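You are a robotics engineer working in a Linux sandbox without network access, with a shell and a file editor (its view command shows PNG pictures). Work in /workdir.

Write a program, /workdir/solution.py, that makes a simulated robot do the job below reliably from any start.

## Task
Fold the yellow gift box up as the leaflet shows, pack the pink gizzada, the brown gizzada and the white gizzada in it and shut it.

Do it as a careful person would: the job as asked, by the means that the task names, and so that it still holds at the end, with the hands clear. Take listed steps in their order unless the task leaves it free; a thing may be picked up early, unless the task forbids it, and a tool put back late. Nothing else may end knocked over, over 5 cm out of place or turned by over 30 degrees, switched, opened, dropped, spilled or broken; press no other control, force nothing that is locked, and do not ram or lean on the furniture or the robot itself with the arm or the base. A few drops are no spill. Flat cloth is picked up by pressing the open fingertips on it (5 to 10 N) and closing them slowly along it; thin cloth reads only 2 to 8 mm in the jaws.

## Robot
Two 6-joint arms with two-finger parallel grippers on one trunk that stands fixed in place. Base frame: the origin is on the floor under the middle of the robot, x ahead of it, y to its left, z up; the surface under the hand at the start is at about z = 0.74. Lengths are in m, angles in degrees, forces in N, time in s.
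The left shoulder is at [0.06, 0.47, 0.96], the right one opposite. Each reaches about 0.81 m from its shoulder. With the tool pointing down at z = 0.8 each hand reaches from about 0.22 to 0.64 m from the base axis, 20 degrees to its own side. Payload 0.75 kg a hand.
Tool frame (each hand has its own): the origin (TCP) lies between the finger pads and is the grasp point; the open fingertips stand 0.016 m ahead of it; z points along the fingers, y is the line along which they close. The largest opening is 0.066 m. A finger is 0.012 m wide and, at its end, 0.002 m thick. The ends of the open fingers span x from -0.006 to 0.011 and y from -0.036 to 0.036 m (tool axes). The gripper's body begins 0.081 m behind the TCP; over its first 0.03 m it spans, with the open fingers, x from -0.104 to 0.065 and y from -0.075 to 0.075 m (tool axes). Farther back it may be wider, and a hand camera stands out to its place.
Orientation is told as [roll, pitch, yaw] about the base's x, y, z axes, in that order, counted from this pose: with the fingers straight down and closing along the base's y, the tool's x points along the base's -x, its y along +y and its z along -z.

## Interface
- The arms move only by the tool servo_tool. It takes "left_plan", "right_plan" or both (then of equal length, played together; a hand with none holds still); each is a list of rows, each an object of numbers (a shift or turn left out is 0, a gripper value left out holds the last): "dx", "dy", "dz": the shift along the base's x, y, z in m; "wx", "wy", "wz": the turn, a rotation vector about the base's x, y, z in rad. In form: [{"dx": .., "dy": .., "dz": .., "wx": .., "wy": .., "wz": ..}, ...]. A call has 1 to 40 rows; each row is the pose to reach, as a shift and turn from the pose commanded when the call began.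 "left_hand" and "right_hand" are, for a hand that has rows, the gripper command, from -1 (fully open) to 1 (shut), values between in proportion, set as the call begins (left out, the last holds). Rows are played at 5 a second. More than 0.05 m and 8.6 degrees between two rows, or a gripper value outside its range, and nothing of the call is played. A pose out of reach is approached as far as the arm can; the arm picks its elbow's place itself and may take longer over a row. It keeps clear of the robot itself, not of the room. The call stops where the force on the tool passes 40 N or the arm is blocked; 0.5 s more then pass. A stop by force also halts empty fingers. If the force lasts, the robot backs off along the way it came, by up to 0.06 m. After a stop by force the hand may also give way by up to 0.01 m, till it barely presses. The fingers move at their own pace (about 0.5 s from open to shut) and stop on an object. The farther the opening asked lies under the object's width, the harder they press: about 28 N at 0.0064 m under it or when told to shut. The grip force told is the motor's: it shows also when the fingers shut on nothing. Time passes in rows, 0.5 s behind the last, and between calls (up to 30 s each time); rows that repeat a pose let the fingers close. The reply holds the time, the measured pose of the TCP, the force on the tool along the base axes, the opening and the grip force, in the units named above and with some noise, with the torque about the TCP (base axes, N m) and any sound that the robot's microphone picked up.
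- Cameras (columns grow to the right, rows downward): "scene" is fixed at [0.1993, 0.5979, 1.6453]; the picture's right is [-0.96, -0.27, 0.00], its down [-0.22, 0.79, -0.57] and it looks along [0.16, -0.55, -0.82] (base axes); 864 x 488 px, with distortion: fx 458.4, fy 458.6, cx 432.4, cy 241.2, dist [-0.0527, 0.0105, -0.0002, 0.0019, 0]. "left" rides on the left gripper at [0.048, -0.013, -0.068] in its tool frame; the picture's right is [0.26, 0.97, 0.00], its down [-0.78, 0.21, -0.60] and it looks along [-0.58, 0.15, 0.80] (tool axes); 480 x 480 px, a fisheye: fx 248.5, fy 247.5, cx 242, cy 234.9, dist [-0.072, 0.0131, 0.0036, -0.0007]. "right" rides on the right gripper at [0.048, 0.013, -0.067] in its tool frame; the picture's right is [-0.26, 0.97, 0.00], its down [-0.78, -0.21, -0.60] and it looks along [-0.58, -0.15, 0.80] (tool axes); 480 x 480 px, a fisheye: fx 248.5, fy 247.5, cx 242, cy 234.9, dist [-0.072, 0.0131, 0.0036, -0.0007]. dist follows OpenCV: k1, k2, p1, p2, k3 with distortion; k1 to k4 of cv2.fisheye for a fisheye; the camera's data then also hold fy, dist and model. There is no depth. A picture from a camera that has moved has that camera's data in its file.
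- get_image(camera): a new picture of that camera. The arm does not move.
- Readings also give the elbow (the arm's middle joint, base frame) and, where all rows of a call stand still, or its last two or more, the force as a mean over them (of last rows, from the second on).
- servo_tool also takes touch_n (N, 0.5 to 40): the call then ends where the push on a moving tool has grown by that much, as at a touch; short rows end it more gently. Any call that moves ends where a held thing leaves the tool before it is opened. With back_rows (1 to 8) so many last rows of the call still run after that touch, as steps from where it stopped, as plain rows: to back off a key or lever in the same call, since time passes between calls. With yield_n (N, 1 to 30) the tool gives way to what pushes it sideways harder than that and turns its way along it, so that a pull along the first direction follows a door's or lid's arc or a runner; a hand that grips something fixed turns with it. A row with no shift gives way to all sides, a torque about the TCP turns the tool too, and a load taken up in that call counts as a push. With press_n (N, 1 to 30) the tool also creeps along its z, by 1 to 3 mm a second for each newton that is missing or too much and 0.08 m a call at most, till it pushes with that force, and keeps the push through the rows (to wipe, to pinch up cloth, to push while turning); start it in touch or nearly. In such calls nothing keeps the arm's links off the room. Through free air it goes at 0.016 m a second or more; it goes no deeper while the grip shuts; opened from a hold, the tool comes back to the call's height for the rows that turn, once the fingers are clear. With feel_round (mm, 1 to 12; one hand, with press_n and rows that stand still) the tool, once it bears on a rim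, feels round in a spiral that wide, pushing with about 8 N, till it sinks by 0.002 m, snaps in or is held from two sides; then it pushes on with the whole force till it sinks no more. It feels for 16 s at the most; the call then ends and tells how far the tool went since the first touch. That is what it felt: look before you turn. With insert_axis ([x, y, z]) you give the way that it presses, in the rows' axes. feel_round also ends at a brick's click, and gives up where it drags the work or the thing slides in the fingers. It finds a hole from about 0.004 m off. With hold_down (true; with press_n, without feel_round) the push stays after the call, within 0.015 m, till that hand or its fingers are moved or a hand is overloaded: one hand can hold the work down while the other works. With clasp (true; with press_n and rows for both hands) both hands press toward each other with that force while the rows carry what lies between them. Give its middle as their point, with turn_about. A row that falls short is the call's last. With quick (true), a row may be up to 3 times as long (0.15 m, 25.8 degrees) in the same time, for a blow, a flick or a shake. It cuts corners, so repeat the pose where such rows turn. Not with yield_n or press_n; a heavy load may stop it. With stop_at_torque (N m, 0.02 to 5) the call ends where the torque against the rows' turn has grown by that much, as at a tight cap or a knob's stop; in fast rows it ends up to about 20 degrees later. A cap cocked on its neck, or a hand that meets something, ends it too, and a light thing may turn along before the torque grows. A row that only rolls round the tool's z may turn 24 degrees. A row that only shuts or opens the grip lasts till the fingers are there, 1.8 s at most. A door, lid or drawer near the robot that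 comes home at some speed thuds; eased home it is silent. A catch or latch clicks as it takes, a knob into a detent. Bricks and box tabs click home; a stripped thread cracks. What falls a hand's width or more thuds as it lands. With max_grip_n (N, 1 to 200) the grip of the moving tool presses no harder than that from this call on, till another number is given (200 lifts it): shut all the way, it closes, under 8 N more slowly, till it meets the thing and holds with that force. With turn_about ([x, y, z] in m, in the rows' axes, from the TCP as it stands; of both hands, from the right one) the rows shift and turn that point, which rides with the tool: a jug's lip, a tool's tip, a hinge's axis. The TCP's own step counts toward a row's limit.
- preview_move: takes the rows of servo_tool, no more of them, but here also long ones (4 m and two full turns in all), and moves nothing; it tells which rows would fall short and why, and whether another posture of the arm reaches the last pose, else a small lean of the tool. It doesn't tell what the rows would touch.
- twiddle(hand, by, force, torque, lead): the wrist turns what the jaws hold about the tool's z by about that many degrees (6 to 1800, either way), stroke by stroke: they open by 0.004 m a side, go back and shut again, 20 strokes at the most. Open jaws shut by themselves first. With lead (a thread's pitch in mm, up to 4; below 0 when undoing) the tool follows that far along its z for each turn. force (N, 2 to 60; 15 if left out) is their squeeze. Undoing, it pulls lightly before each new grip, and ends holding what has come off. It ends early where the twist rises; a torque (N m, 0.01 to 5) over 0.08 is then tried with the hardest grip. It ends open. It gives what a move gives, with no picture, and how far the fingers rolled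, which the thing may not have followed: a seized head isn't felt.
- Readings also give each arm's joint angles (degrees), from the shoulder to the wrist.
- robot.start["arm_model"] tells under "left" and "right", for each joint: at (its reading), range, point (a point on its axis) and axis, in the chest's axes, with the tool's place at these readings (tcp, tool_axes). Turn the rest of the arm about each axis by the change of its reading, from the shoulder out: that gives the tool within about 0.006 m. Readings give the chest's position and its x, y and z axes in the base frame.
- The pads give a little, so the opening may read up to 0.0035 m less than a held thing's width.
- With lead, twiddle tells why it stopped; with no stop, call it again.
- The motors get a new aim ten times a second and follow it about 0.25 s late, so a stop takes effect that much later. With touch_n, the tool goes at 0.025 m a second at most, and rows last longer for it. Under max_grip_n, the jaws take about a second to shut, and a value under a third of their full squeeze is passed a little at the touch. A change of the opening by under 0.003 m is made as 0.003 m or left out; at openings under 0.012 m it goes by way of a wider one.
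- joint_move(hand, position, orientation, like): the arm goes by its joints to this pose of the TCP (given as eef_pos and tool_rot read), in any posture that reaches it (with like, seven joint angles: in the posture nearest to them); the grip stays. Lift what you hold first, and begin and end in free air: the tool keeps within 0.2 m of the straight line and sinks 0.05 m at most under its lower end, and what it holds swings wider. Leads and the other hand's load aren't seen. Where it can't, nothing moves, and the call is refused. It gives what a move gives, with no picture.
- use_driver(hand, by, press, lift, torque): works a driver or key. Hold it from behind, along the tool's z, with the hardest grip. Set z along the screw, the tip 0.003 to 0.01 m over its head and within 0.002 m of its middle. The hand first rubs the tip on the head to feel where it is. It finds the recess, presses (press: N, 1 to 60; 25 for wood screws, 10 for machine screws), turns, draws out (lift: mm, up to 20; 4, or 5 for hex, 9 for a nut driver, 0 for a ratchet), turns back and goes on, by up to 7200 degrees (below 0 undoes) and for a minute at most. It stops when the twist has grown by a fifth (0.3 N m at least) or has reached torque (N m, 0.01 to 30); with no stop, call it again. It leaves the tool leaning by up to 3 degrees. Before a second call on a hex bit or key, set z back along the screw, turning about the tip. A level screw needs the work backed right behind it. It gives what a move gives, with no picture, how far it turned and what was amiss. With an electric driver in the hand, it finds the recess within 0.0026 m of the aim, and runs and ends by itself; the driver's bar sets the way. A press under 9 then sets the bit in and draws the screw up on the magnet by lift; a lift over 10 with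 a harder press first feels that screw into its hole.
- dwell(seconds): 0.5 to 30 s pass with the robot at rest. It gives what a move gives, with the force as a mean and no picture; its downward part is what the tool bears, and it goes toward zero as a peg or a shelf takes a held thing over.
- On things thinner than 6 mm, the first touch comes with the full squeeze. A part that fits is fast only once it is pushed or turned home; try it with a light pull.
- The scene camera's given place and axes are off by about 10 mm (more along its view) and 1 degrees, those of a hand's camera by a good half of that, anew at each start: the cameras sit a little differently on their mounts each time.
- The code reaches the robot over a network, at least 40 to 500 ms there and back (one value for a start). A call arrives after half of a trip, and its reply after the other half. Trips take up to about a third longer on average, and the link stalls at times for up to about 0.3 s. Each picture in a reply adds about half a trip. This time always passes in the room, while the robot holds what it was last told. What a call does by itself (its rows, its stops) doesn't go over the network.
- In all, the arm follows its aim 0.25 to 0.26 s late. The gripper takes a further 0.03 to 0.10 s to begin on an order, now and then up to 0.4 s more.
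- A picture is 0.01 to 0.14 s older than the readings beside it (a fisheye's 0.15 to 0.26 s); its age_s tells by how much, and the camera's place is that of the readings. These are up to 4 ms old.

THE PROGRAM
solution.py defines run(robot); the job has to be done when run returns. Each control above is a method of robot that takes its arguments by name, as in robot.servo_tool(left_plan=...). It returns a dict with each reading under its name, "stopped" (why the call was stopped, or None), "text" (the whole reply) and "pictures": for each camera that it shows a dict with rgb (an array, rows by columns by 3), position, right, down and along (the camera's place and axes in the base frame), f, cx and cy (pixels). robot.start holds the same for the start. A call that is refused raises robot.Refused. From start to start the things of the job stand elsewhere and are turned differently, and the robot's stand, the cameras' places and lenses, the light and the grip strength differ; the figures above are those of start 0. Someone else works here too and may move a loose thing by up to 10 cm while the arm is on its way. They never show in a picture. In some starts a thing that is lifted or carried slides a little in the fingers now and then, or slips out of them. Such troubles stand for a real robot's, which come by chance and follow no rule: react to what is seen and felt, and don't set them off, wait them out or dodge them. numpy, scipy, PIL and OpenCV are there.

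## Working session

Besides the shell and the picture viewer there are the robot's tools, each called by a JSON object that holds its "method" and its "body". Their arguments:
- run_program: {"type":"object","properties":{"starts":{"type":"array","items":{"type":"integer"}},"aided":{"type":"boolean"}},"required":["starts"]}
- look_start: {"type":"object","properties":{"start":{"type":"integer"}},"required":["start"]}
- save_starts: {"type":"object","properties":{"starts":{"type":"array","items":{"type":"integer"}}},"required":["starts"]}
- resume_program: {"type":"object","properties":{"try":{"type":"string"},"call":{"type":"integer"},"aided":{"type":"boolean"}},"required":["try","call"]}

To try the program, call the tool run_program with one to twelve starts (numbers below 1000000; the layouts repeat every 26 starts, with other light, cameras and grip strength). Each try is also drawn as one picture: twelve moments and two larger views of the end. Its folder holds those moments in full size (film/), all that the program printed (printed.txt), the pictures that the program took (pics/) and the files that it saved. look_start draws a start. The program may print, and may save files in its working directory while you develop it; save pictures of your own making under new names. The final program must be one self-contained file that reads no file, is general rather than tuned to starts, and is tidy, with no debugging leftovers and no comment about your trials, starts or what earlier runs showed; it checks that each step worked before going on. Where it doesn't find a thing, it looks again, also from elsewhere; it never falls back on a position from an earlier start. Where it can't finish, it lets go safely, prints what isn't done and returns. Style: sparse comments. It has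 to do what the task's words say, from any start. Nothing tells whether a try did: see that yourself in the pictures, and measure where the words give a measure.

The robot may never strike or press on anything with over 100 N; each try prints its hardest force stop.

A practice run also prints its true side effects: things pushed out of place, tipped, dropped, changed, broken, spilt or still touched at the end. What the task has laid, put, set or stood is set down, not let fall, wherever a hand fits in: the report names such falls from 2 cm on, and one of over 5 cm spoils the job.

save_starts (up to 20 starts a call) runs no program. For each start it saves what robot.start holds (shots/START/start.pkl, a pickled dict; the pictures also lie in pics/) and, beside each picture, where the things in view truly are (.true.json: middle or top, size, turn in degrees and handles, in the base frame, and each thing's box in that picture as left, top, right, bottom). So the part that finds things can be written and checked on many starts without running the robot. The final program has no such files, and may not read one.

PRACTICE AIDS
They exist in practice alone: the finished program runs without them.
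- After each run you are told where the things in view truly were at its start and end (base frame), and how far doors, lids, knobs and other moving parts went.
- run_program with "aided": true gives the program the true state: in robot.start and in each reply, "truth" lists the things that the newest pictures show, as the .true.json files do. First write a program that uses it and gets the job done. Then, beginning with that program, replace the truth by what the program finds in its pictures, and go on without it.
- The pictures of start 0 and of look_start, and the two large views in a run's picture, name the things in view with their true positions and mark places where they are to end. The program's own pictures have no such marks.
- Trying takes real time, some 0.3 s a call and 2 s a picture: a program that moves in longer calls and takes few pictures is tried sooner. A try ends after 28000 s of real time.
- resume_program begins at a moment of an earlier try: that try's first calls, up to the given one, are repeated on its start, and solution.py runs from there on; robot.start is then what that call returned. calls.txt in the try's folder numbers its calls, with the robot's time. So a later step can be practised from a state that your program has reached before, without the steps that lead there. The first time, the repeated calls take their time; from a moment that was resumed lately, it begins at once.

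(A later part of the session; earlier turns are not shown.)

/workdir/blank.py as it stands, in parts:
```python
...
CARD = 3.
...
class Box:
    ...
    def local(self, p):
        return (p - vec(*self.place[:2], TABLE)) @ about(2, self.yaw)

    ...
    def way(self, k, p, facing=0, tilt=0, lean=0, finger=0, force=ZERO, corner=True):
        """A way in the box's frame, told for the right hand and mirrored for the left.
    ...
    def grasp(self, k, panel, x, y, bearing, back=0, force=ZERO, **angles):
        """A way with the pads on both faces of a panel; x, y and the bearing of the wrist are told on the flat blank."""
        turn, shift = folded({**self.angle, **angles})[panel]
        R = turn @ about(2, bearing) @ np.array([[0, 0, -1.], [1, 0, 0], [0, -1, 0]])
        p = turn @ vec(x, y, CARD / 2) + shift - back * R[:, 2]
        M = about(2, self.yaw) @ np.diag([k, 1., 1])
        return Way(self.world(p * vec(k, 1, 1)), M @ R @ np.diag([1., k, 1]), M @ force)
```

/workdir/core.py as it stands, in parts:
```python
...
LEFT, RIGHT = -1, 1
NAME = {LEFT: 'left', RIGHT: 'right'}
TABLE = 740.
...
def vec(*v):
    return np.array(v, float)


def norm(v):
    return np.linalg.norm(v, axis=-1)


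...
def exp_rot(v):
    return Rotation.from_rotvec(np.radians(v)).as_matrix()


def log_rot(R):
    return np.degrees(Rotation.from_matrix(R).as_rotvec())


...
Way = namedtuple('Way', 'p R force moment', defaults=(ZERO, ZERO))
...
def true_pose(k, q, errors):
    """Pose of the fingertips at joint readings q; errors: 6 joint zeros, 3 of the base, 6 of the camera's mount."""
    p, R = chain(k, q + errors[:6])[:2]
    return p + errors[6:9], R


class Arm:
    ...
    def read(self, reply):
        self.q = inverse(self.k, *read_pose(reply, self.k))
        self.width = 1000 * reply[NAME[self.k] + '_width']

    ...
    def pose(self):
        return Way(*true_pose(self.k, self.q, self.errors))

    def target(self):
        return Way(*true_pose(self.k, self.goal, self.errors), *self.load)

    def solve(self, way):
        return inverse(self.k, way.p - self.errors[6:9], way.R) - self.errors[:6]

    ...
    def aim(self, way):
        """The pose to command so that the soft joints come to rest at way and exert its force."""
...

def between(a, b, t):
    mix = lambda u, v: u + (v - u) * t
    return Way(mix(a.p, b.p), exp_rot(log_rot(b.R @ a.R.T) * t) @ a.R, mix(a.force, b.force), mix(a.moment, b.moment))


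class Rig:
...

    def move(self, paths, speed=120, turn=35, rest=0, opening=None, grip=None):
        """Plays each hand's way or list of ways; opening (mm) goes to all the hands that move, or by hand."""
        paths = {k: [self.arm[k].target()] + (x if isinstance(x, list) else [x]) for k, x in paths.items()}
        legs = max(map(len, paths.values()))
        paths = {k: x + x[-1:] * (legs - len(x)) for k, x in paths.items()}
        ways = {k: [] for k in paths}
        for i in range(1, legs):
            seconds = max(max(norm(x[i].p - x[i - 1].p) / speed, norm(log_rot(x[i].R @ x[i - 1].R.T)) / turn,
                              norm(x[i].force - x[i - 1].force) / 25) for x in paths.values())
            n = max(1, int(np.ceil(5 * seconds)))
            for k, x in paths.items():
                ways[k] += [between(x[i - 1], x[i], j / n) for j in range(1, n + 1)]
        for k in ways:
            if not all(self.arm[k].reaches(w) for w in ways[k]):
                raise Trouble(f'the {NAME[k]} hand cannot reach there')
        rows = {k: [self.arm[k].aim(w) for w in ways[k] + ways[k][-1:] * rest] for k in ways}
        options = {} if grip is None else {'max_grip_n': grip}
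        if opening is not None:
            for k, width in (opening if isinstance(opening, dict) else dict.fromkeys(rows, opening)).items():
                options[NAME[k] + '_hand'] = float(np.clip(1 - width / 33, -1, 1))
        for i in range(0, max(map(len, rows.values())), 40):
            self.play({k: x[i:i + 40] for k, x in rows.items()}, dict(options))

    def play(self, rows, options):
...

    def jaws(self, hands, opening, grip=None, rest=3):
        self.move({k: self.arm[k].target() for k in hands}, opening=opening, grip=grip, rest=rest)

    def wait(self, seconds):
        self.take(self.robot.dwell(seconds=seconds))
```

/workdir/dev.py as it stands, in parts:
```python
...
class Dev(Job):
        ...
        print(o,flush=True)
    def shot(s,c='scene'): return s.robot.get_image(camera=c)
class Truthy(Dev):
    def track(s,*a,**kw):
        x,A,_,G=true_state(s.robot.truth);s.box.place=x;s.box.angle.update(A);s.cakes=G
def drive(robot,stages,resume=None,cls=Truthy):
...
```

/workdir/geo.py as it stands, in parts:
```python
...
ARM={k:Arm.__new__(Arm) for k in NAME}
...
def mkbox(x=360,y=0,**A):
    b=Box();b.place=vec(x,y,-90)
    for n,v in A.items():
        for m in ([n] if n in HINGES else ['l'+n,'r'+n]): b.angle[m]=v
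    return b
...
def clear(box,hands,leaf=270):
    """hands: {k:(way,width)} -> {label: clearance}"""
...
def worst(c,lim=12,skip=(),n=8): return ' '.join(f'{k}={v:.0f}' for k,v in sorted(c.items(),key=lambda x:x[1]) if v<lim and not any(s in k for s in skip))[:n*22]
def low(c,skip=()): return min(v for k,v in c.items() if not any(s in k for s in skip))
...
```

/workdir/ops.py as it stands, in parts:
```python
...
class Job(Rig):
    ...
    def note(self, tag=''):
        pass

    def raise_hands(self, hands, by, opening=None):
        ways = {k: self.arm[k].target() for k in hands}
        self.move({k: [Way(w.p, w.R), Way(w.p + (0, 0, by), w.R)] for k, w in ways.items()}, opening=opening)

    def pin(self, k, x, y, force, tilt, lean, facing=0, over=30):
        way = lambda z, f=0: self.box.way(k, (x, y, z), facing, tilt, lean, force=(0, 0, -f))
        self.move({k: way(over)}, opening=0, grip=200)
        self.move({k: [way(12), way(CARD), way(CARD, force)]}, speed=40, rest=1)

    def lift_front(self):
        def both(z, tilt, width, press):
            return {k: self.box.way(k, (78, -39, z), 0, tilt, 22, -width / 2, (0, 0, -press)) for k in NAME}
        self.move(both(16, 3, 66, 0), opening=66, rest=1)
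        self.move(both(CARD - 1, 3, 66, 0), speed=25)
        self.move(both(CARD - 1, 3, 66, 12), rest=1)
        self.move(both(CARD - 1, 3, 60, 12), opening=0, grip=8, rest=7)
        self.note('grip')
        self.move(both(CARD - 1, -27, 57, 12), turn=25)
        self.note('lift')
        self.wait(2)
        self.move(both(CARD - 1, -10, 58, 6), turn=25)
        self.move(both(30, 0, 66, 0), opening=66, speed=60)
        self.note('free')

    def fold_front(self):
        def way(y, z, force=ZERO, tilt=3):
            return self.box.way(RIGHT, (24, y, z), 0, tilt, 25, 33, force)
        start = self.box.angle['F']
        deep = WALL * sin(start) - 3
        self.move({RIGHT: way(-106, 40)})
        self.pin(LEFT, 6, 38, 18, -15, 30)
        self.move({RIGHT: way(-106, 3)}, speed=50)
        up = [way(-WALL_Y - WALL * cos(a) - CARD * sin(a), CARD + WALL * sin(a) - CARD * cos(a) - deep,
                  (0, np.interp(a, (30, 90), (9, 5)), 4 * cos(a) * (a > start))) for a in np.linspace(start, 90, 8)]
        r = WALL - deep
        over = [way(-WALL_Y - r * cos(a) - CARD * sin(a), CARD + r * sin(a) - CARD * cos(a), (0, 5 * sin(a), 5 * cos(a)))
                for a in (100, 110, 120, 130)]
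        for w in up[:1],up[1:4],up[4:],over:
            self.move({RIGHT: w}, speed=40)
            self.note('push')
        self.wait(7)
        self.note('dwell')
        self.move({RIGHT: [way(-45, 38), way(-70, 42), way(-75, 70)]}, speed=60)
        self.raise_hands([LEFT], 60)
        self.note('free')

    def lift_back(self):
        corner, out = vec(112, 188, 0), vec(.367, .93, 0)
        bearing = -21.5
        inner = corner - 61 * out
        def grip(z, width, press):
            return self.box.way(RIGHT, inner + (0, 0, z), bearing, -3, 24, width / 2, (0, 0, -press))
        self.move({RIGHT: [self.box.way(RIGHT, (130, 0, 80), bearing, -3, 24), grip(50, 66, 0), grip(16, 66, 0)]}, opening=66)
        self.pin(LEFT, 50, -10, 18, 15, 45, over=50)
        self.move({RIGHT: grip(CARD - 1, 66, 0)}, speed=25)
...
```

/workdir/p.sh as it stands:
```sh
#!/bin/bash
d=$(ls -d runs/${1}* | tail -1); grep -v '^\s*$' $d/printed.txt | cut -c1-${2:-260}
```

{"method": "resume_program", "body": {"try": "runs/022_start22", "call": 26, "aided": true}}

```text
start 22: the program ran to its end; ended at 60 s after 6 calls; force stops 0; side effects: gift box front is still touched; picture: runs/026_start22/film.png
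truly, at the start (base frame, m): yellow gift box middle [0.337, -0.035, 0.741], turned -88.0 degrees; pink gizzada middle [0.285, 0.345, 0.749], turned -114.0 degrees; yellow gift box inside top [0.341, -0.035, 0.743], turned -88.0 degrees; brown gizzada middle [0.434, 0.212, 0.749], turned -131.0 degrees; white gizzada middle [0.42, -0.29, 0.749], turned 139.0 degrees; yellow gift box right outer wall middle [0.341, -0.167, 0.741], turned to -0.0 degrees (shut 90.0, open 0.0); yellow gift box right front ear middle [0.267, -0.165, 0.741], turned to -0.0 degrees (shut 90.0, open 0.0); yellow gift box right wall top middle [0.342, -0.195, 0.741], turned to 0.0 degrees (shut 90.0, open 0.0); yellow gift box left inner wall middle [0.33, 0.151, 0.741], turned to 0.0 degrees (shut 90.0, open 0.0); yellow gift box right inner wall middle [0.343, -0.221, 0.741], turned to 0.0 degrees (shut 90.0, open 0.0); yellow gift box left wall top middle [0.331, 0.125, 0.741], turned to 0.0 degrees (shut 90.0, open 0.0); yellow gift box right back ear middle [0.415, -0.159, 0.741], turned to 0.0 degrees (shut 90.0, open 0.0); yellow gift box front wall middle [0.261, -0.038, 0.741], turned to 0.0 degrees (shut 90.0, open 0.0); yellow gift box left back ear middle [0.406, 0.095, 0.741], turned to 0.0 degrees (shut 90.0, open 0.0); yellow gift box left outer wall middle [0.332, 0.098, 0.741], turned to -0.0 degrees (shut 90.0, open 0.0); yellow gift box back wall middle [0.412, -0.032, 0.741], turned to -0.0 degrees (shut 90.0, open 0.0)
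truly, at the end (base frame, m): yellow gift box middle [0.37, -0.032, 0.742], turned -86.0 degrees; pink gizzada middle [0.285, 0.345, 0.749], turned -114.0 degrees; yellow gift box inside top [0.374, -0.031, 0.743], turned -86.0 degrees; brown gizzada middle [0.434, 0.212, 0.749], turned -131.0 degrees; white gizzada middle [0.42, -0.29, 0.749], turned 139.0 degrees; yellow gift box front wall middle [0.308, -0.036, 0.763], turned to 64.6 degrees (shut 90.0, open 0.0); yellow gift box left front ear middle [0.301, 0.091, 0.762], turned to 0.0 degrees (shut 90.0, open 0.0); yellow gift box right front ear middle [0.317, -0.162, 0.762], turned to 0.0 degrees (shut 90.0, open 0.0); yellow gift box left outer wall middle [0.361, 0.101, 0.742], turned to 0.5 degrees (shut 90.0, open 0.0); yellow gift box back wall middle [0.445, -0.027, 0.742], turned to 0.1 degrees (shut 90.0, open 0.0); yellow gift box right outer wall middle [0.378, -0.164, 0.742], turned to 0.5 degrees (shut 90.0, open 0.0); yellow gift box left wall top middle [0.36, 0.128, 0.743], turned to -0.0 degrees (shut 90.0, open 0.0); yellow gift box left back ear middle [0.436, 0.1, 0.742], turned to 0.1 degrees (shut 90.0, open 0.0); yellow gift box right back ear middle [0.452, -0.154, 0.742], turned to 0.1 degrees (shut 90.0, open 0.0); yellow gift box right wall top middle [0.38, -0.191, 0.742], turned to 0.0 degrees (shut 90.0, open 0.0); yellow gift box left inner wall middle [0.358, 0.154, 0.743], turned to 0.0 degrees (shut 90.0, open 0.0)
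truly, parts that move: yellow gift box right outer wall turns from 90 (shut) to 0 (open) degrees: -0 at the start, -0 to 0.6 on the way, 0.5 at the end; yellow gift box right front ear turns from 90 (shut) to 0 (open) degrees: -0 at the start, -0 to -0 on the way, 0 at the end; yellow gift box right wall top turns from 90 (shut) to 0 (open) degrees: 0 at the start, 0 to 0 on the way, 0 at the end; yellow gift box left inner wall turns from 90 (shut) to 0 (open) degrees: 0 at the start, 0 to 0 on the way, 0 at the end; yellow gift box right inner wall turns from 90 (shut) to 0 (open) degrees: 0 at the start, 0 to 0 on the way, 0 at the end; yellow gift box left wall top turns from 90 (shut) to 0 (open) degrees: 0 at the start, 0 to 0 on the way, -0 at the end; yellow gift box right back ear turns from 90 (shut) to 0 (open) degrees: 0 at the start, 0 to 0.1 on the way, 0.1 at the end; yellow gift box front wall turns from 90 (shut) to 0 (open) degrees: 0 at the start, 0 to 70.9 on the way, 64.6 at the end
```

```bash
cd /workdir && ./p.sh 026
```

```text
28  | l [-13 -59  26] e[2 1 2] w30 | r [197 101 155] e[1 1 0] w66 | box d[0. 0.] 0.0 F=71
29 grip | l [-11 -59  26] e[4 1 1] w2 | r [197 101 155] e[1 1 1] w66 | box d[0.1 1. ] 0.0 F=71
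31 5 | l [-13 -56  24] e[2 5 1] w2 | r [197 102 155] e[1 2 1] w66 | box d[-3.5  6. ] 0.8 F=65
[]
  !! None ["left hand out of reach, approached as far as the arm can: row 1 (row 1: the arm would meet the robot's body; short by 0.004 m and 3.0 degrees)"]
Traceback (most recent call last):
  File "/workdir/dev.py", line 54, in drive
    eval(st,dict(globals(),j=job)) if isinstance(st,str) else st(job)
                                                              ~~^^^^^
  File "solution.py", line 10, in rock
    j.move({LEFT:w(F-a)},rest=2);j.shot('right');j.note(a)
    ~~~~~~^^^^^^^^^^^^^^^^^^^^^^
  File "/workdir/core.py", line 205, in move
    self.play({k: x[i:i + 40] for k, x in rows.items()}, dict(options))
    ~~~~~~~~~^^^^^^^^^^^^^^^^^^^^^^^^^^^^^^^^^^^^^^^^^^^^^^^^^^^^^^^^^^
  File "/workdir/core.py", line 217, in play
    raise Trouble(f'a move was cut short ({self.reply["stopped"] or "out of reach"})')
core.Trouble: a move was cut short (out of reach)
32 exc | l [-12 -60  25] e[0 0 0] w2 | r [197 102 155] e[1 2 1] w66 | box d[-2.1  2.3] 0.6 F=65
```

```bash
cd /workdir && cat > old/g1.py <<'E'
from geo import *
import itertools
for yc in (-40,0):
 for lean in (-10,-20):
  for t,w in ((3,66),(-30,56)):
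    b=mkbox(350,yc,F=85);h={RIGHT:(b.way(RIGHT,(76,165,3),90,t,lean,-w/2),w)}
    print(yc,lean,t,ARM[1].solve(h[1][0]).round(),worst(clear(b,h),25,('f+','f-')))
for t,w in ((50,30),(55,40)):
    b=mkbox(350,-40,F=85,rw=20);h={RIGHT:(b.way(RIGHT,(124,163,4),90,t,0,w/2),w)}
    print(t,ARM[1].solve(h[1][0]).round(),worst(clear(b,h),25))
R=[]
for x,y,f,t,l in itertools.product((0,),(0,6,12),(-60,-40,-20,0),(0,5,10,15,20),(0,10,20,30,40)):
    b=mkbox(350,-40,F=85,B=80,L=5);h={LEFT:(b.way(LEFT,(x,y,3),f,t,l),0)};c=clear(b,h);R.append((round(low(c,('/floor',))),x,y,f,t,l,worst(c,40,('/floor',),5)))
for r in sorted(R)[::-1][:8]: print(r)
E
export PYTHONPATH=.:$PYTHONPATH; time python3 old/g1.py
```

```text
-40 -10 3 [  36.   49.   72.   -5.   49. -141.] 
-40 -10 -30 [  46.   80.   11.  -29.  102. -139.] R.joint2=-23
-40 -20 3 [  39.   46.   82.  -17.   36. -128.] 
-40 -20 -30 [  48.   64.   46.  -35.   81. -128.] R.joint2=10
0 -10 3 [  40.   54.   62.   -5.   54. -137.] 
0 -10 -30 [  49.   80.   11.  -28.  103. -137.] R.joint2=-23
0 -20 3 [  42.   50.   73.  -17.   42. -126.] 
0 -20 -30 [  51.   81.   11.  -34.   96. -136.] R.joint2=-24
50 [ 18.  49.  87.  69.  51. 148.] R.f+/rw=0 R.f-/rw=15 R.rail/table=20 R.f+/L=21 R.f-/L=21
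55 [ 17.  50.  87.  75.  54. 143.] R.f+/rw=2 R.rail/table=15 R.f+/L=22 R.f-/L=24
(13, 0, 6, 0, 20, 10, 'L.f-/F=13 L.rail/L=14 L.cam/F=17 L.rail/F=23 L.joint2=34')
(13, 0, 6, 0, 20, 0, 'L.f-/F=13 L.rail/L=16 L.cam/F=17 L.joint2=23')
(13, 0, 0, 0, 15, 0, 'L.rail/L=13 L.f-/F=14 L.cam/F=19 L.joint2=22 L.rail/T=27')
(12, 0, 12, 0, 20, 0, 'L.rail/L=12 L.f-/F=18 L.joint2=22 L.cam/F=22 L.rail/T=26 L.f+/B=36')
(12, 0, 0, 0, 15, 10, 'L.rail/L=12 L.f-/F=12 L.cam/F=16 L.rail/T=27 L.rail/F=28 L.joint2=34')
(11, 0, 6, 0, 20, 20, 'L.rail/L=11 L.f-/F=13 L.rail/F=15 L.cam/F=17 L.cam/lfe=17 L.f+/B=39')
(10, 0, 12, 0, 20, 10, 'L.rail/L=10 L.f-/F=18 L.rail/F=21 L.cam/F=22 L.rail/T=26 L.joint2=33 L.f+/B=35')
(10, 0, 0, 0, 15, 20, 'L.rail/L=10 L.f-/F=12 L.cam/F=16 L.cam/lfe=18 L.rail/F=19 L.rail/T=27')
real	0m1.981s
user	0m2.029s
sys	0m0.064s
```

```bash
cd /workdir && python3 - <<'E'
s=open('ops.py').read()
s=s[:s.index('    def lift_back')]
s=s.replace("for a in (100, 110, 120, 130)]","for a in range(100, 161, 10)]")
s=s.replace("self.move({RIGHT: [way(-45, 38), way(-70, 42), way(-75, 70)]}, speed=60)","self.move({RIGHT: over[-2::-1] + [way(-70, 42), way(-75, 70)]}, speed=60)")
s+='''    def pry(self, k, edge, y, lean):
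        """Bends up a flat flap: one fingertip holds the blank down while the other lifts the flap's edge by friction."""
        def way(z, tilt, width, press=0):
            return {k: self.box.way(k, (edge - 61, y, z), 90, tilt, lean, -width / 2, (0, 0, -press))}
        self.move(way(50, 3, 66), opening=66)
        self.move(way(14, 3, 66), rest=1)
        self.move(way(CARD - 1, 3, 66), speed=25)
        self.move(way(CARD - 1, 3, 66, 10), rest=1)
        self.move(way(CARD - 1, 3, 60, 10), opening=0, grip=6, rest=7)
        self.note('grip')
        self.move(way(CARD - 1, -28, 55, 10), turn=25)
        self.note('lift')
        self.wait(4)
        self.note('dwell')
        self.move(way(CARD - 1, -12, 58, 6), turn=25)
        self.move(way(35, 0, 66), opening=66, speed=60)
        self.note('free')

    def fold_back(self):
        box = self.box
        def scoop(x, z):
            return box.way(RIGHT, (x, 163, z), 90, 50, 0, 15)
        def carry(a, press=0):
            wing, bearing = np.interp(a, (10, 40, 70, 110, 148), (38, 22, 8, 0, -12)), np.interp(a, (10, 70), (0, 25))
            force = (0, -2.5 * sin(a) - press * cos(a), 2.5 * cos(a) - press * sin(a))
            return box.grasp(RIGHT, 'rw', 116, 163, bearing, force=force, B=a, L=0, rw=wing)
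        self.move({RIGHT: [scoop(150, 40), scoop(148, 14)]}, opening=30)
        self.pin(LEFT, 0, 6, 18, 20, 10, over=60)
        self.move({RIGHT: [scoop(146, 4), scoop(124, 4)]}, speed=30)
        self.note('under')
        self.move({RIGHT: [scoop(124, 14)]}, speed=30)
        self.note('raised')
        self.move({RIGHT: carry(8)}, opening=0, grip=25, speed=30, rest=3)
        self.note('grip')
        for a in (30, 55, 80):
            self.move({RIGHT: [carry(a - 12), carry(a)]}, speed=60)
            self.note(a)
        self.move({RIGHT: carry(80, 6)})
        self.move({LEFT: [box.way(LEFT, (0, 6, CARD), 0, 20, 10), box.way(LEFT, (10, -10, 65), 0, 20, 10), box.way(LEFT, (230, -40, 110), 0, 0, 10)]})
        self.note('unpinned')
        for a in (100, 124, 148):
            self.move({RIGHT: [carry(a - 12, 6), carry(a, 4)]}, speed=60)
            self.note(a)
        self.wait(7)
        self.note('dwell')
        self.move({RIGHT: [carry(a) for a in (130, 110, 88)]}, speed=80)
        self.jaws([RIGHT], 30)
        w = self.arm[RIGHT].target()
        self.move({RIGHT: Way(w.p - 50 * w.R[:, 2], w.R)})
        self.note('free')
'''
open('ops.py','w').write(s)
E
cat > solution.py <<'E'
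import sys; sys.path.insert(0,'/workdir')
from dev import *
def shift(j):
    w=lambda y,z,f:{k:j.box.way(k,(80,y,z),0,0,15,force=(0,.35*f,-f)) for k in NAME}
    j.move(w(30,20,0),opening=0);j.move(w(30,3,0),speed=30);j.move(w(30,3,4));j.move(w(46,3,4),speed=30);j.raise_hands(NAME,30);j.track();j.note()
def run(robot): drive(robot,[shift,'j.lift_front(),j.track()','j.fold_front(),j.track()','j.move({LEFT:j.box.way(LEFT,(120,0,120),0,0,15)})','j.pry(RIGHT,137,165,-25),j.track()','j.fold_back(),j.track()'])
E
```

```text
(no output)
```

{"method": "run_program", "body": {"starts": [22], "aided": true}}

```text
start 22: the program ran to its end; ended at 71 s after 36 calls; force stops 0; side effects: none; picture: runs/027_start22/film.png
truly, at the start (base frame, m): yellow gift box middle [0.337, -0.035, 0.741], turned -88.0 degrees; pink gizzada middle [0.285, 0.345, 0.749], turned -114.0 degrees; yellow gift box inside top [0.341, -0.035, 0.743], turned -88.0 degrees; brown gizzada middle [0.434, 0.212, 0.749], turned -131.0 degrees; white gizzada middle [0.42, -0.29, 0.749], turned 139.0 degrees; yellow gift box right outer wall middle [0.341, -0.167, 0.741], turned to -0.0 degrees (shut 90.0, open 0.0); yellow gift box right front ear middle [0.267, -0.165, 0.741], turned to -0.0 degrees (shut 90.0, open 0.0); yellow gift box right wall top middle [0.342, -0.195, 0.741], turned to 0.0 degrees (shut 90.0, open 0.0); yellow gift box left inner wall middle [0.33, 0.151, 0.741], turned to 0.0 degrees (shut 90.0, open 0.0); yellow gift box right inner wall middle [0.343, -0.221, 0.741], turned to 0.0 degrees (shut 90.0, open 0.0); yellow gift box left wall top middle [0.331, 0.125, 0.741], turned to 0.0 degrees (shut 90.0, open 0.0); yellow gift box right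 back ear middle [0.415, -0.159, 0.741], turned to 0.0 degrees (shut 90.0, open 0.0); yellow gift box front wall middle [0.261, -0.038, 0.741], turned to 0.0 degrees (shut 90.0, open 0.0); yellow gift box left back ear middle [0.406, 0.095, 0.741], turned to 0.0 degrees (shut 90.0, open 0.0); yellow gift box left outer wall middle [0.332, 0.098, 0.741], turned to -0.0 degrees (shut 90.0, open 0.0); yellow gift box back wall middle [0.412, -0.032, 0.741], turned to -0.0 degrees (shut 90.0, open 0.0)
truly, at the end (base frame, m): yellow gift box middle [0.353, -0.034, 0.742], turned -87.0 degrees; pink gizzada middle [0.285, 0.345, 0.749], turned -114.0 degrees; yellow gift box inside top [0.357, -0.034, 0.743], turned -87.0 degrees; brown gizzada middle [0.434, 0.212, 0.749], turned -131.0 degrees; white gizzada middle [0.42, -0.29, 0.749], turned 139.0 degrees; yellow gift box right lid wing middle [0.509, -0.14, 0.742], turned to 0.1 degrees (shut 90.0, open 0.0); yellow gift box right back ear middle [0.434, -0.157, 0.742], turned to 0.0 degrees (shut 90.0, open 0.0); yellow gift box lid middle [0.502, -0.026, 0.742], turned to 0.0 degrees (shut 90.0, open 0.0); yellow gift box left front ear middle [0.288, 0.089, 0.764], turned to -12.7 degrees (shut 90.0, open 0.0); yellow gift box tuck flap middle [0.572, -0.022, 0.742], turned to 0.0 degrees (shut 90.0, open 0.0); yellow gift box left outer wall middle [0.345, 0.098, 0.742], turned to 0.0 degrees (shut 90.0, open 0.0); yellow gift box left wall top middle [0.344, 0.125, 0.742], turned to -0.0 degrees (shut 90.0, open 0.0); yellow gift box back wall middle [0.428, -0.03, 0.742], turned to -0.0 degrees (shut 90.0, open 0.0); yellow gift box left inner wall middle [0.342, 0.152, 0.742], turned to -0.0 degrees (shut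 90.0, open 0.0); yellow gift box left back ear middle [0.42, 0.096, 0.742], turned to 0.1 degrees (shut 90.0, open 0.0); yellow gift box front wall middle [0.3, -0.037, 0.765], turned to 86.1 degrees (shut 90.0, open 0.0)
truly, parts that move: yellow gift box right outer wall turns from 90 (shut) to 0 (open) degrees: -0 at the start, -0 to 0.7 on the way, 0.2 at the end; yellow gift box right front ear turns from 90 (shut) to 0 (open) degrees: -0 at the start, -28.1 to -0 on the way, -12.7 at the end; yellow gift box right wall top turns from 90 (shut) to 0 (open) degrees: 0 at the start, 0 to 0 on the way, -0 at the end; yellow gift box left inner wall turns from 90 (shut) to 0 (open) degrees: 0 at the start, 0 to 0 on the way, -0 at the end; yellow gift box right inner wall turns from 90 (shut) to 0 (open) degrees: 0 at the start, 0 to 0 on the way, -0 at the end; yellow gift box left wall top turns from 90 (shut) to 0 (open) degrees: 0 at the start, 0 to 0 on the way, -0 at the end; yellow gift box right back ear turns from 90 (shut) to 0 (open) degrees: 0 at the start, 0 to 0 on the way, 0 at the end; yellow gift box front wall turns from 90 (shut) to 0 (open) degrees: 0 at the start, 0 to 146.8 on the way, 86.1 at the end
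```

```bash
cd /workdir && ./p.sh 027
```

```text
7  | l [-78  39  35] e[-3  4  0] w0 | r [78 40 36] e[4 5 2] w0 | box d[0. 0.] 0.0 
== done shift call 7 t 9.5
11 grip | l [-75 -74   6] e[-3 -5  3] w63 | r [ 74 -71   4] e[ 1 -2  2] w57 | box d[-0.1 -1.5] 0.2 
12 lift | l [-76 -66  20] e[-4 -2  3] w56 | r [ 75 -65  18] e[ 2 -2  1] w54 | box d[-0.1 -1.5] 0.2 F=36
15 free | l [-72 -74  33] e[ 0 -2  1] w66 | r [ 71 -73  33] e[-1 -1  1] w66 | box d[0.1 2.8] 0.2 F=15
== done j.lift_front(),j.track() call 15 t 23.8
20 push | l [ 0 41  6] e[0 2 1] w0 | r [ 18 -64   9] e[0 2 2] w66 | box d[0.  0.6] 0.3 F=15
21 push | l [-2 45  7] e[-1  6  1] w0 | r [ 18 -51  33] e[0 3 2] w66 | box d[-1.2  4.8] 1.1 tilt 3 B=3 F=35
22 push | l [-2 45  7] e[-2  6  1] w0 | r [ 18 -22  47] e[0 0 1] w66 | box d[-1.4  4.8] 1.1 tilt 1 F=80
23 push | l [-2 45  7] e[-2  6  1] w0 | r [17 16 30] e[-1  0  7] w66 | box d[-1.4  4.8] 1.1 F=141 lfe=-11 rfe=-11
24 dwell | l [-2 45  7] e[-2  6  1] w0 | r [18 18 27] e[-1  2  4] w66 | box d[-1.4  5. ] 1.1 F=147 lfe=-28 rfe=-28
26 free | l [-4 43 66] e[-3  4  0] w0 | r [ 20 -45  73] e[ 2 -3 -1] w66 | box d[-1.8  4. ] 1.2 F=86 lfe=-13 rfe=-13
== done j.fold_front(),j.track() call 26 t 50.3
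== done j.move({LEFT:j.box.way(LEFT,(120,0,120),0,0,15)}) call 27 t 52.1
32 grip | l [-115    0  121] e[-1  0 -1] w0 | r [114 174   3] e[8 3 0] w59 | box d[1.1 0.7] -0.1 lfe=-13
33 lift | l [-116    0  121] e[-1  0 -1] w0 | r [100 169  12] e[ 0 -1 -6] w27 | box d[ 3.9 -2.7] -0.8 lfe=-13
34 dwell | l [-116    0  121] e[-1  0  0] w0 | r [ 98 164   5] e[ -1  -6 -12] w0 | box d[ 8. -5.] -2.4 lfe=-13
36 free | l [-116    0  122] e[-1  0  0] w0 | r [111 171  39] e[2 1 1] w66 | box d[ 1.1 -2. ] -0.6 F=86 lfe=-13
== done j.pry(RIGHT,137,165,-25),j.track() call 36 t 71.2
Traceback (most recent call last):
  File "/workdir/dev.py", line 54, in drive
    eval(st,dict(globals(),j=job)) if isinstance(st,str) else st(job)
    ~~~~^^^^^^^^^^^^^^^^^^^^^^^^^^
  File "<string>", line 1, in <module>
  File "/workdir/ops.py", line 84, in fold_back
    self.move({RIGHT: [scoop(150, 40), scoop(148, 14)]}, opening=30)
    ~~~~~~~~~^^^^^^^^^^^^^^^^^^^^^^^^^^^^^^^^^^^^^^^^^^^^^^^^^^^^^^^
  File "/workdir/core.py", line 198, in move
    raise Trouble(f'the {NAME[k]} hand cannot reach there')
core.Trouble: the right hand cannot reach there
36 exc | l [-117    0  122] e[-1  0  0] w0 | r [108 174  39] e[2 1 1] w66 | box d[0. 0.] 0.0 F=86 lfe=-13
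```

```bash
cd /workdir && cat >> dev.py <<'E'
def tips(j,k):
    a=j.arm[k];p,R=a.pose()[:2]
    return [min((j.box.local(p+R@vec(x,s*k*a.width/2,0)) for x in(-6,6)),key=lambda v:v[2]) for s in(-1,1)]
E
cat > solution.py <<'E'
import sys; sys.path.insert(0,'/workdir')
from dev import *
def probe(j):
  j.track()
  for k,edge,y,lean in ((RIGHT,137,165,-25),(RIGHT,209,-28,-10),(LEFT,209,-28,-10)):
    way=lambda z,tilt,width,press=0:{k:j.box.way(k,(edge-61,y,z),90,tilt,lean,-width/2,(0,0,-press))}
    j.move({k:j.box.way(k,(170,y,90),45,0,0)});j.move(way(90,0,66),opening=66);j.move(way(14,0,66),rest=1);j.move(way(2,0,66),speed=25,rest=2);print('touch',*tips(j,k))
    for t in (0,1,2,3,4,6,4,3,2,1,0,-2):
        j.move(way(2,t,66,10),rest=2);print(t,*tips(j,k))
    j.move(way(60,0,66))
def run(robot): drive(robot,[probe],resume=('027_start22',27))
E
```

```text
(no output)
```

{"method": "resume_program", "body": {"try": "runs/027_start22", "call": 27, "aided": true}}

```text
start 22: the program ran to its end; ended at 108 s after 39 calls; force stops 0; side effects: gift box left side is still touched; picture: runs/028_start22/film.png
truly, at the start (base frame, m): yellow gift box middle [0.337, -0.035, 0.741], turned -88.0 degrees; pink gizzada middle [0.285, 0.345, 0.749], turned -114.0 degrees; yellow gift box inside top [0.341, -0.035, 0.743], turned -88.0 degrees; brown gizzada middle [0.434, 0.212, 0.749], turned -131.0 degrees; white gizzada middle [0.42, -0.29, 0.749], turned 139.0 degrees; yellow gift box right outer wall middle [0.341, -0.167, 0.741], turned to -0.0 degrees (shut 90.0, open 0.0); yellow gift box right front ear middle [0.267, -0.165, 0.741], turned to -0.0 degrees (shut 90.0, open 0.0); yellow gift box right wall top middle [0.342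, -0.195, 0.741], turned to 0.0 degrees (shut 90.0, open 0.0); yellow gift box left inner wall middle [0.33, 0.151, 0.741], turned to 0.0 degrees (shut 90.0, open 0.0); yellow gift box right inner wall middle [0.343, -0.221, 0.741], turned to 0.0 degrees (shut 90.0, open 0.0); yellow gift box left wall top middle [0.331, 0.125, 0.741], turned to 0.0 degrees (shut 90.0, open 0.0); yellow gift box right back ear middle [0.415, -0.159, 0.741], turned to 0.0 degrees (shut 90.0, open 0.0); yellow gift box front wall middle [0.261, -0.038, 0.741], turned to 0.0 degrees (shut 90.0, open 0.0); yellow gift box left back ear middle [0.406, 0.095, 0.741], turned to 0.0 degrees (shut 90.0, open 0.0); yellow gift box left outer wall middle [0.332, 0.098, 0.741], turned to -0.0 degrees (shut 90.0, open 0.0); yellow gift box back wall middle [0.412, -0.032, 0.741], turned to -0.0 degrees (shut 90.0, open 0.0)
truly, at the end (base frame, m): yellow gift box middle [0.351, -0.037, 0.742], turned -87.0 degrees; pink gizzada middle [0.285, 0.345, 0.749], turned -114.0 degrees; yellow gift box inside top [0.355, -0.036, 0.743], turned -87.0 degrees; brown gizzada middle [0.434, 0.212, 0.749], turned -131.0 degrees; white gizzada middle [0.42, -0.29, 0.749], turned 139.0 degrees; yellow gift box left inner wall middle [0.342, 0.15, 0.742], turned to -0.0 degrees (shut 90.0, open 0.0); yellow gift box left wall top middle [0.343, 0.123, 0.741], turned to 0.3 degrees (shut 90.0, open 0.0); yellow gift box left outer wall middle [0.344, 0.096, 0.741], turned to -0.0 degrees (shut 90.0, open 0.0); yellow gift box left front ear middle [0.287, 0.087, 0.764], turned to -12.7 degrees (shut 90.0, open 0.0); yellow gift box right inner wall middle [0.36, -0.223, 0.742], turned to -0.0 degrees (shut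 90.0, open 0.0); yellow gift box right wall top middle [0.359, -0.196, 0.742], turned to 0.2 degrees (shut 90.0, open 0.0); yellow gift box right front ear middle [0.3, -0.166, 0.764], turned to -12.7 degrees (shut 90.0, open 0.0); yellow gift box right outer wall middle [0.358, -0.169, 0.742], turned to -0.0 degrees (shut 90.0, open 0.0); yellow gift box left back ear middle [0.419, 0.094, 0.742], turned to 0.1 degrees (shut 90.0, open 0.0); yellow gift box right back ear middle [0.431, -0.16, 0.742], turned to 0.0 degrees (shut 90.0, open 0.0); yellow gift box front wall middle [0.298, -0.039, 0.765], turned to 86.2 degrees (shut 90.0, open 0.0)
truly, parts that move: yellow gift box right outer wall turns from 90 (shut) to 0 (open) degrees: -0 at the start, -0 to 0.7 on the way, -0 at the end; yellow gift box right front ear turns from 90 (shut) to 0 (open) degrees: -0 at the start, -28.1 to -0 on the way, -12.7 at the end; yellow gift box right wall top turns from 90 (shut) to 0 (open) degrees: 0 at the start, 0 to 0.2 on the way, 0.2 at the end; yellow gift box left inner wall turns from 90 (shut) to 0 (open) degrees: 0 at the start, 0 to 0 on the way, -0 at the end; yellow gift box right inner wall turns from 90 (shut) to 0 (open) degrees: 0 at the start, 0 to 0 on the way, -0 at the end; yellow gift box left wall top turns from 90 (shut) to 0 (open) degrees: 0 at the start, 0 to 0.3 on the way, 0.3 at the end; yellow gift box right back ear turns from 90 (shut) to 0 (open) degrees: 0 at the start, 0 to 0 on the way, 0 at the end; yellow gift box front wall turns from 90 (shut) to 0 (open) degrees: 0 at the start, 0 to 146.8 on the way, 86.2 at the end
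```

```bash
cd /workdir && ./p.sh 028
```

```text
touch [ 75.2 163.2   2.1] [140.9 163.8   2.1]
0 [ 74.6 164.1   2.1] [140.  164.    2.2]
1 [ 75.  163.5   1.8] [141.1 163.4   0.4]
2 [ 75.7 162.7   2. ] [141.4 163.   -0.1]
3 [ 76.  162.3   2.6] [141.4 163.1  -0.1]
4 [ 75.8 162.1   3.6] [141.4 163.   -0.2]
6 [ 76.  162.5   6.1] [141.4 163.4  -0.1]
4 [ 75.7 162.3   3.2] [141.3 163.4  -0.2]
3 [ 75.7 162.5   2.3] [141.4 163.3  -0.2]
2 [ 75.6 162.8   1.8] [141.2 163.6  -0.1]
1 [ 75.6 162.5   1.7] [141.3 162.7   0.6]
0 [ 75.4 162.4   1.6] [141.1 162.2   1.5]
-2 [ 75.6 162.5   1.8] [141.2 162.8   3.9]
touch [146.4 -28.1   3.1] [212.1 -27.8   2.7]
0 [146.6 -28.1   2.7] [212.3 -28.    2.4]
1 [146.5 -28.3   2.7] [212.6 -28.1   1.2]
2 [147.  -28.6   2.8] [212.6 -28.1   0.4]
3 [147.4 -28.8   3.6] [212.7 -28.2   0.4]
4 [147.3 -28.8   4.8] [212.5 -28.1   0.2]
6 [147.6 -29.    7.2] [212.6 -28.3   0.5]
4 [147.4 -28.8   4.5] [212.6 -28.    0.2]
3 [146.9 -28.9   3.3] [212.6 -28.    0.4]
2 [147.2 -28.8   2.7] [212.9 -28.1   0.6]
1 [147.2 -28.8   2.7] [212.8 -28.4   1.4]
0 [147.2 -28.7   2.6] [212.9 -28.5   2.6]
-2 [147.1 -28.9   2.8] [212.7 -28.6   5.1]
touch [-147.8  -28.2    4.6] [-213.2  -27.9    4.6]
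  !! None ["left hand out of reach, approached as far as the arm can: row 2 (row 2: the arm would meet the robot's body; short by 0.003 m and 0.0 degrees)"]
Traceback (most recent call last):
  File "/workdir/dev.py", line 54, in drive
    eval(st,dict(globals(),j=job)) if isinstance(st,str) else st(job)
                                                              ~~^^^^^
  File "solution.py", line 9, in probe
    j.move(way(2,t,66,10),rest=2);print(t,*tips(j,k))
    ~~~~~~^^^^^^^^^^^^^^^^^^^^^^^
  File "/workdir/core.py", line 205, in move
    self.play({k: x[i:i + 40] for k, x in rows.items()}, dict(options))
    ~~~~~~~~~^^^^^^^^^^^^^^^^^^^^^^^^^^^^^^^^^^^^^^^^^^^^^^^^^^^^^^^^^^
  File "/workdir/core.py", line 217, in play
    raise Trouble(f'a move was cut short ({self.reply["stopped"] or "out of reach"})')
core.Trouble: a move was cut short (out of reach)
66 exc | l [-180  -22    5] e[0 0 0] w65 | r [183 -21  62] e[2 1 1] w66 | box d[ 3.4 -3.7] -0.8 F=86 lfe=-13 rfe=-13
```

```bash
cd /workdir && python3 - <<'E'
s=open('core.py').read()
s=s.replace('''    def target(self):''','''    def fingertip(self, finger):
        """Lowest corner of a fingertip; finger is 1 or -1 along the closing line, mirrored for the left hand."""
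        p, R = self.pose()[:2]
        return p + R @ (-6 * np.sign(R[2, 0]), self.k * finger * self.width / 2, 0)

    def target(self):''')
s=s.replace('''def between(a, b, t):
    mix = lambda u, v: u + (v - u) * t
    return Way(mix(a.p, b.p), exp_rot(log_rot(b.R @ a.R.T) * t) @ a.R, mix(a.force, b.force), mix(a.moment, b.moment))
''','''    def swing(self, a, b):
        """Ways along the line from a to b, turned as by even motion of the joints, which keeps the wrist in range."""
        qa, qb = self.solve(a), self.solve(b)
        steps = np.linspace(0, 1, 3 + int(abs(qb - qa).max() / 12))[1:]
        return [Way(a.p + (b.p - a.p) * t, true_pose(self.k, qa + (qb - qa) * t, self.errors)[1]) for t in steps]


def between(a, b, t):
    mix = lambda u, v: u + (v - u) * t
    return Way(mix(a.p, b.p), exp_rot(log_rot(b.R @ a.R.T) * t) @ a.R, mix(a.force, b.force), mix(a.moment, b.moment))
''').replace("[:2]\n\n\n    def swing","[:2]\n\n    def swing")
i=s.index('    def move(self, paths');j=s.index('        for k in ways:\n')
s=s[:i]+'''    def move(self, paths, speed=120, turn=35, rest=0, opening=None, grip=None):
        """Plays each hand's way or list of ways; opening (mm) goes to all the hands that move, or by hand."""
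        legs, ends = {}, {}
        for k, path in paths.items():
            legs[k] = [self.arm[k].target()] + (path if isinstance(path, list) else [path])
            ends[k] = np.cumsum([0] + [max(norm(b.p - a.p) / speed, norm(log_rot(b.R @ a.R.T)) / turn,
                                           norm(b.force - a.force) / 25, 1e-3) for a, b in zip(legs[k], legs[k][1:])])
        n = int(np.ceil(5 * max(t[-1] for t in ends.values())))
        ways = {}
        for k, leg in legs.items():
            at = np.interp(np.linspace(0, ends[k][-1], n + 1)[1:-1], ends[k], range(len(leg)))
            ways[k] = [between(leg[int(t)], leg[int(t) + 1], t % 1) for t in at] + leg[-1:]
'''+s[j:]
s=s.replace('''    def jaws(''','''    def travel(self, goals, over, opening=None):
        """Goes up to a height over the table, across, and down to each hand's way."""
        paths = {}
        for k, goal in goals.items():
            a, b = (Way(vec(*w.p[:2], max(w.p[2], TABLE + over)), w.R) for w in (self.arm[k].target(), goal))
            paths[k] = [a] + self.arm[k].swing(a, b) + [goal]
        self.move(paths, speed=150, turn=40, opening=opening, grip=None if opening is None else 200)

    def jaws(''')
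open('core.py','w').write(s)

s=open('ops.py').read()
i=s.index('    def lift_front');j=s.index('    def fold_front')
s=s[:i]+'''    def pry(self, hands, x, y, facing, lean, grip, end=-27):
        """Bends up a flat flap: one fingertip holds the blank down at x, y while the other lifts the flap's edge."""
        tilt = dict.fromkeys(hands, 1.)

        def ways(z, more, width=66, press=0):
            return {k: self.box.way(k, (x, y, z), facing, tilt[k] + more, lean, -width / 2, (0, 0, -press)) for k in hands}

        def arc(tilts, press=10):
            return {k: [ways(2, t, np.interp(t, (-30, 0), (55, 60)), press)[k] for t in tilts] for k in hands}

        self.travel(ways(14, 3), 60, opening=66)
        self.move(ways(4, 3), speed=25)
        self.move(ways(4, 3, press=7), rest=2)
        table = {k: self.arm[k].fingertip(1)[2] for k in hands}
        for _ in range(3):
            self.move(ways(2, 0, press=10), rest=2)
            hover = {k: self.arm[k].fingertip(1)[2] - table[k] for k in hands}
            print('   hover', hover, 'step', [round(self.arm[k].fingertip(-1)[2] - table[k], 1) for k in hands], tilt)
            if all(.2 < h < .7 for h in hover.values()):
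                break
            for k in hands:
                tilt[k] += hover[k] - .45 if hover[k] > .15 else -.6
        self.move(ways(2, 0, 60, 10), opening=46, grip=grip, rest=6)
        self.note('grip')
        self.move(arc(np.linspace(0, end, 5)), turn=20)
        self.note('lift')
        self.wait(4)
        self.note('dwell')
        self.move(arc((-20, -12), 8), turn=25)
        self.move(ways(35, 0), opening=66, speed=60)
        self.note('free')

    def lift_front(self):
        self.pry(NAME, 78, -39, 0, 22, 8)

'''+s[j:]
i=s.index('    def pry(self, k, edge');j=s.index('    def fold_back')
s=s[:i]+s[j:]
s=s.replace("self.move({RIGHT: [scoop(150, 40), scoop(148, 14)]}, opening=30)","self.travel({RIGHT: scoop(148, 14)}, 50, opening=30)")
s=s.replace("""        self.move({k: way(over)}, opening=0, grip=200)
""","""        self.travel({k: way(30)}, over, opening=0)
""")
s=s.replace("range(100, 161, 10)]","np.linspace(100, 155, 6)]")
open('ops.py','w').write(s)

s=open('dev.py').read()
s=s.replace("    def shot(s","""    def play(s,rows,options):
        import geo
        c={}
        if s.verbose:
          n=max(map(len,rows.values()));W=s._ways[:] if 0 else None
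          for i in sorted(set(list(range(0,n,2))+[n-1])):
            h={}
            for k,a in s.arm.items():
                w=a.width if NAME[k]+'_hand' not in options else 33*(1-options[NAME[k]+'_hand'])
                h[k]=(s._aimed[k][i] if k in rows else a.target(),w)
            for key,v in geo.clear(s.box,h,leaf=635-s.box.place[0]).items(): c[key]=min(v,c.get(key,1e9))
          c={k:v for k,v in c.items() if not ('.f' in k.split('/')[0] and '.' not in k.split('/')[1] and k.split('/')[1] not in('table','leaflet'))}
          t=geo.worst(c,s.margin)
          if t: print('   ~',s.robot.n+1,t)
        for k in rows: del s._aimed[k][:len(rows[k])]
        super().play(rows,options)
    margin=8
    def move(s,*a,**kw):
        s._aimed={k:[] for k in NAME}
        for k,arm in s.arm.items(): arm.aim=(lambda k,arm:lambda w:(s._aimed[k].append(w),Arm.aim(arm,w))[1])(k,arm)
        try: super().move(*a,**kw)
        finally:
            for arm in s.arm.values(): del arm.aim
    def shot(s""")
open('dev.py','w').write(s)
E
sed -i "s/L=0, rw=wing/L=0, rw=wing/" ops.py
cat > solution.py <<'E'
import sys; sys.path.insert(0,'/workdir')
from dev import *
def shift(j):
    w=lambda y,z,f:{k:j.box.way(k,(80,y,z),0,0,15,force=(0,.35*f,-f)) for k in NAME}
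    j.move(w(30,20,0),opening=0);j.move(w(30,3,0),speed=30);j.move(w(30,3,4));j.move(w(48,3,4),speed=30);j.raise_hands(NAME,30);j.track();j.note()
def run(robot): drive(robot,[shift,'j.lift_front(),j.track()','j.fold_front(),j.track()','j.move({LEFT:j.box.way(LEFT,(120,0,120),0,0,15)})','j.pry([RIGHT],76,165,90,-25,6),j.track()','j.fold_back(),j.track()'])
E
```

```text
(no output)
```

{"method": "run_program", "body": {"starts": [22], "aided": true}}

```text
start 22: the program ran to its end; ended at 33 s after 20 calls; force stops 0; side effects: none; picture: runs/029_start22/film.png
truly, at the start (base frame, m): yellow gift box middle [0.337, -0.035, 0.741], turned -88.0 degrees; pink gizzada middle [0.285, 0.345, 0.749], turned -114.0 degrees; yellow gift box inside top [0.341, -0.035, 0.743], turned -88.0 degrees; brown gizzada middle [0.434, 0.212, 0.749], turned -131.0 degrees; white gizzada middle [0.42, -0.29, 0.749], turned 139.0 degrees; yellow gift box right outer wall middle [0.341, -0.167, 0.741], turned to -0.0 degrees (shut 90.0, open 0.0); yellow gift box right front ear middle [0.267, -0.165, 0.741], turned to -0.0 degrees (shut 90.0, open 0.0); yellow gift box right wall top middle [0.342, -0.195, 0.741], turned to 0.0 degrees (shut 90.0, open 0.0); yellow gift box left inner wall middle [0.33, 0.151, 0.741], turned to 0.0 degrees (shut 90.0, open 0.0); yellow gift box right inner wall middle [0.343, -0.221, 0.741], turned to 0.0 degrees (shut 90.0, open 0.0); yellow gift box left wall top middle [0.331, 0.125, 0.741], turned to 0.0 degrees (shut 90.0, open 0.0); yellow gift box right back ear middle [0.415, -0.159, 0.741], turned to 0.0 degrees (shut 90.0, open 0.0); yellow gift box front wall middle [0.261, -0.038, 0.741], turned to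 0.0 degrees (shut 90.0, open 0.0); yellow gift box left back ear middle [0.406, 0.095, 0.741], turned to 0.0 degrees (shut 90.0, open 0.0); yellow gift box left outer wall middle [0.332, 0.098, 0.741], turned to -0.0 degrees (shut 90.0, open 0.0); yellow gift box back wall middle [0.412, -0.032, 0.741], turned to -0.0 degrees (shut 90.0, open 0.0)
truly, at the end (base frame, m): yellow gift box middle [0.352, -0.034, 0.742], turned -88.0 degrees; pink gizzada middle [0.285, 0.345, 0.749], turned -114.0 degrees; yellow gift box inside top [0.356, -0.034, 0.743], turned -88.0 degrees; brown gizzada middle [0.434, 0.212, 0.749], turned -131.0 degrees; white gizzada middle [0.42, -0.29, 0.749], turned 139.0 degrees; yellow gift box left outer wall middle [0.346, 0.099, 0.742], turned to 0.1 degrees (shut 90.0, open 0.0); yellow gift box right outer wall middle [0.357, -0.166, 0.742], turned to 0.1 degrees (shut 90.0, open 0.0); yellow gift box front wall middle [0.276, -0.037, 0.742], turned to 0.9 degrees (shut 90.0, open 0.0); yellow gift box right front ear middle [0.283, -0.164, 0.742], turned to 0.0 degrees (shut 90.0, open 0.0); yellow gift box back wall middle [0.427, -0.031, 0.742], turned to 0.0 degrees (shut 90.0, open 0.0); yellow gift box left front ear middle [0.272, 0.09, 0.742], turned to 0.0 degrees (shut 90.0, open 0.0); yellow gift box right wall top middle [0.358, -0.194, 0.742], turned to -0.0 degrees (shut 90.0, open 0.0); yellow gift box left back ear middle [0.421, 0.096, 0.742], turned to 0.0 degrees (shut 90.0, open 0.0); yellow gift box left wall top middle [0.345, 0.126, 0.742], turned to -0.0 degrees (shut 90.0, open 0.0); yellow gift box right back ear middle [0.431, -0.158, 0.742], turned to 0.0 degrees (shut 90.0, open 0.0); yellow gift box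 right inner wall middle [0.359, -0.22, 0.742], turned to -0.0 degrees (shut 90.0, open 0.0)
truly, parts that move: yellow gift box right outer wall turns from 90 (shut) to 0 (open) degrees: -0 at the start, -0 to 0.1 on the way, 0.1 at the end; yellow gift box right front ear turns from 90 (shut) to 0 (open) degrees: -0 at the start, -0 to -0 on the way, 0 at the end; yellow gift box right wall top turns from 90 (shut) to 0 (open) degrees: 0 at the start, 0 to 0 on the way, -0 at the end; yellow gift box left inner wall turns from 90 (shut) to 0 (open) degrees: 0 at the start, 0 to 0 on the way, -0 at the end; yellow gift box right inner wall turns from 90 (shut) to 0 (open) degrees: 0 at the start, 0 to 0 on the way, -0 at the end; yellow gift box left wall top turns from 90 (shut) to 0 (open) degrees: 0 at the start, 0 to 0 on the way, -0 at the end; yellow gift box right back ear turns from 90 (shut) to 0 (open) degrees: 0 at the start, 0 to 0 on the way, 0 at the end; yellow gift box front wall turns from 90 (shut) to 0 (open) degrees: 0 at the start, 0 to 0.9 on the way, 0.9 at the end
```

```bash
cd /workdir && ./p.sh 029
```

```text
7  | l [-78  39  36] e[-3  4  1] w0 | r [80 40 34] e[ 6  4 -1] w0 | box d[0. 0.] 0.0 
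== done shift call 7 t 9.9
   hover {-1: np.float64(1.141573840116962), 1: np.float64(2.1966139156870668)} step [np.float64(1.8), np.float64(2.7)] {-1: 1.0, 1: 1.0}
   hover {-1: np.float64(0.3183265073777193), 1: np.float64(0.09083443288204762)} step [np.float64(2.0), np.float64(2.8)] {-1: np.float64(1.691573840116962), 1: np.float64(2.7466139156870666)}
   hover {-1: np.float64(0.23261133933192468), 1: np.float64(0.7658549181599028)} step [np.float64(2.0), np.float64(2.7)] {-1: np.float64(1.5599003474946813), 1: np.float64(2.1466139156870665)}
14 grip | l [-74 -69   6] e[-2  0  3] w62 | r [ 75 -70   4] e[ 3 -1  1] w57 | box d[0.1 0. ] -0.0 
15 lift | l [-75 -57  17] e[-3  6  1] w46 | r [ 76 -61  15] e[3 2 0] w46 | box d[ 0.  -0.2] -0.1 
16 dwell | l [-75 -57  17] e[-3  6  1] w45 | r [ 76 -61  15] e[3 2 0] w46 | box d[ 0.  -0.2] -0.1 
18 free | l [-72 -73  35] e[ 1 -1 -2] w66 | r [ 72 -73  37] e[ 0 -1  1] w66 | box d[-1.2  2.6] 0.2 
== done j.lift_front(),j.track() call 18 t 29.7
   ~ 19 L.d405/R.d405=-7
   ~ 20 L.d405/R.d405=-12
  !! stopped in row 5 (right hand): the arm was blocked; the commanded pose is now the measured one []
le "/workdir/core.py", line 236, in travel
    self.move(paths, speed=150, turn=40, opening=opening, grip=None if opening is None else 200)
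    ~~~~~~~~~^^^^^^^^^^^^^^^^^^^^^^^^^^^^^^^^^^^^^^^^^^^^^^^^^^^^^^^^^^^^^^^^^^^^^^^^^^^^^^^^^^^
  File "/workdir/dev.py", line 58, in move
    try: super().move(*a,**kw)
         ~~~~~~~~~~~~^^^^^^^^^
  File "/workdir/core.py", line 216, in move
    self.play({k: x[i:i + 40] for k, x in rows.items()}, dict(options))
    ~~~~~~~~~^^^^^^^^^^^^^^^^^^^^^^^^^^^^^^^^^^^^^^^^^^^^^^^^^^^^^^^^^^
  File "/workdir/dev.py", line 53, in play
    super().play(rows,options)
    ~~~~~~~~~~~~^^^^^^^^^^^^^^
  File "/workdir/core.py", line 228, in play
    raise Trouble(f'a move was cut short ({self.reply["stopped"] or "out of reach"})')
core.Trouble: a move was cut short (stopped in row 5 (right hand): the arm was blocked; the commanded pose is now the measured one)
20 exc | l [-45  -4  22] e[0 0 0] w0 | r [ 55 -21  41] e[37 52 -4] w66 | box d[ 0. -0.] -0.0 
```

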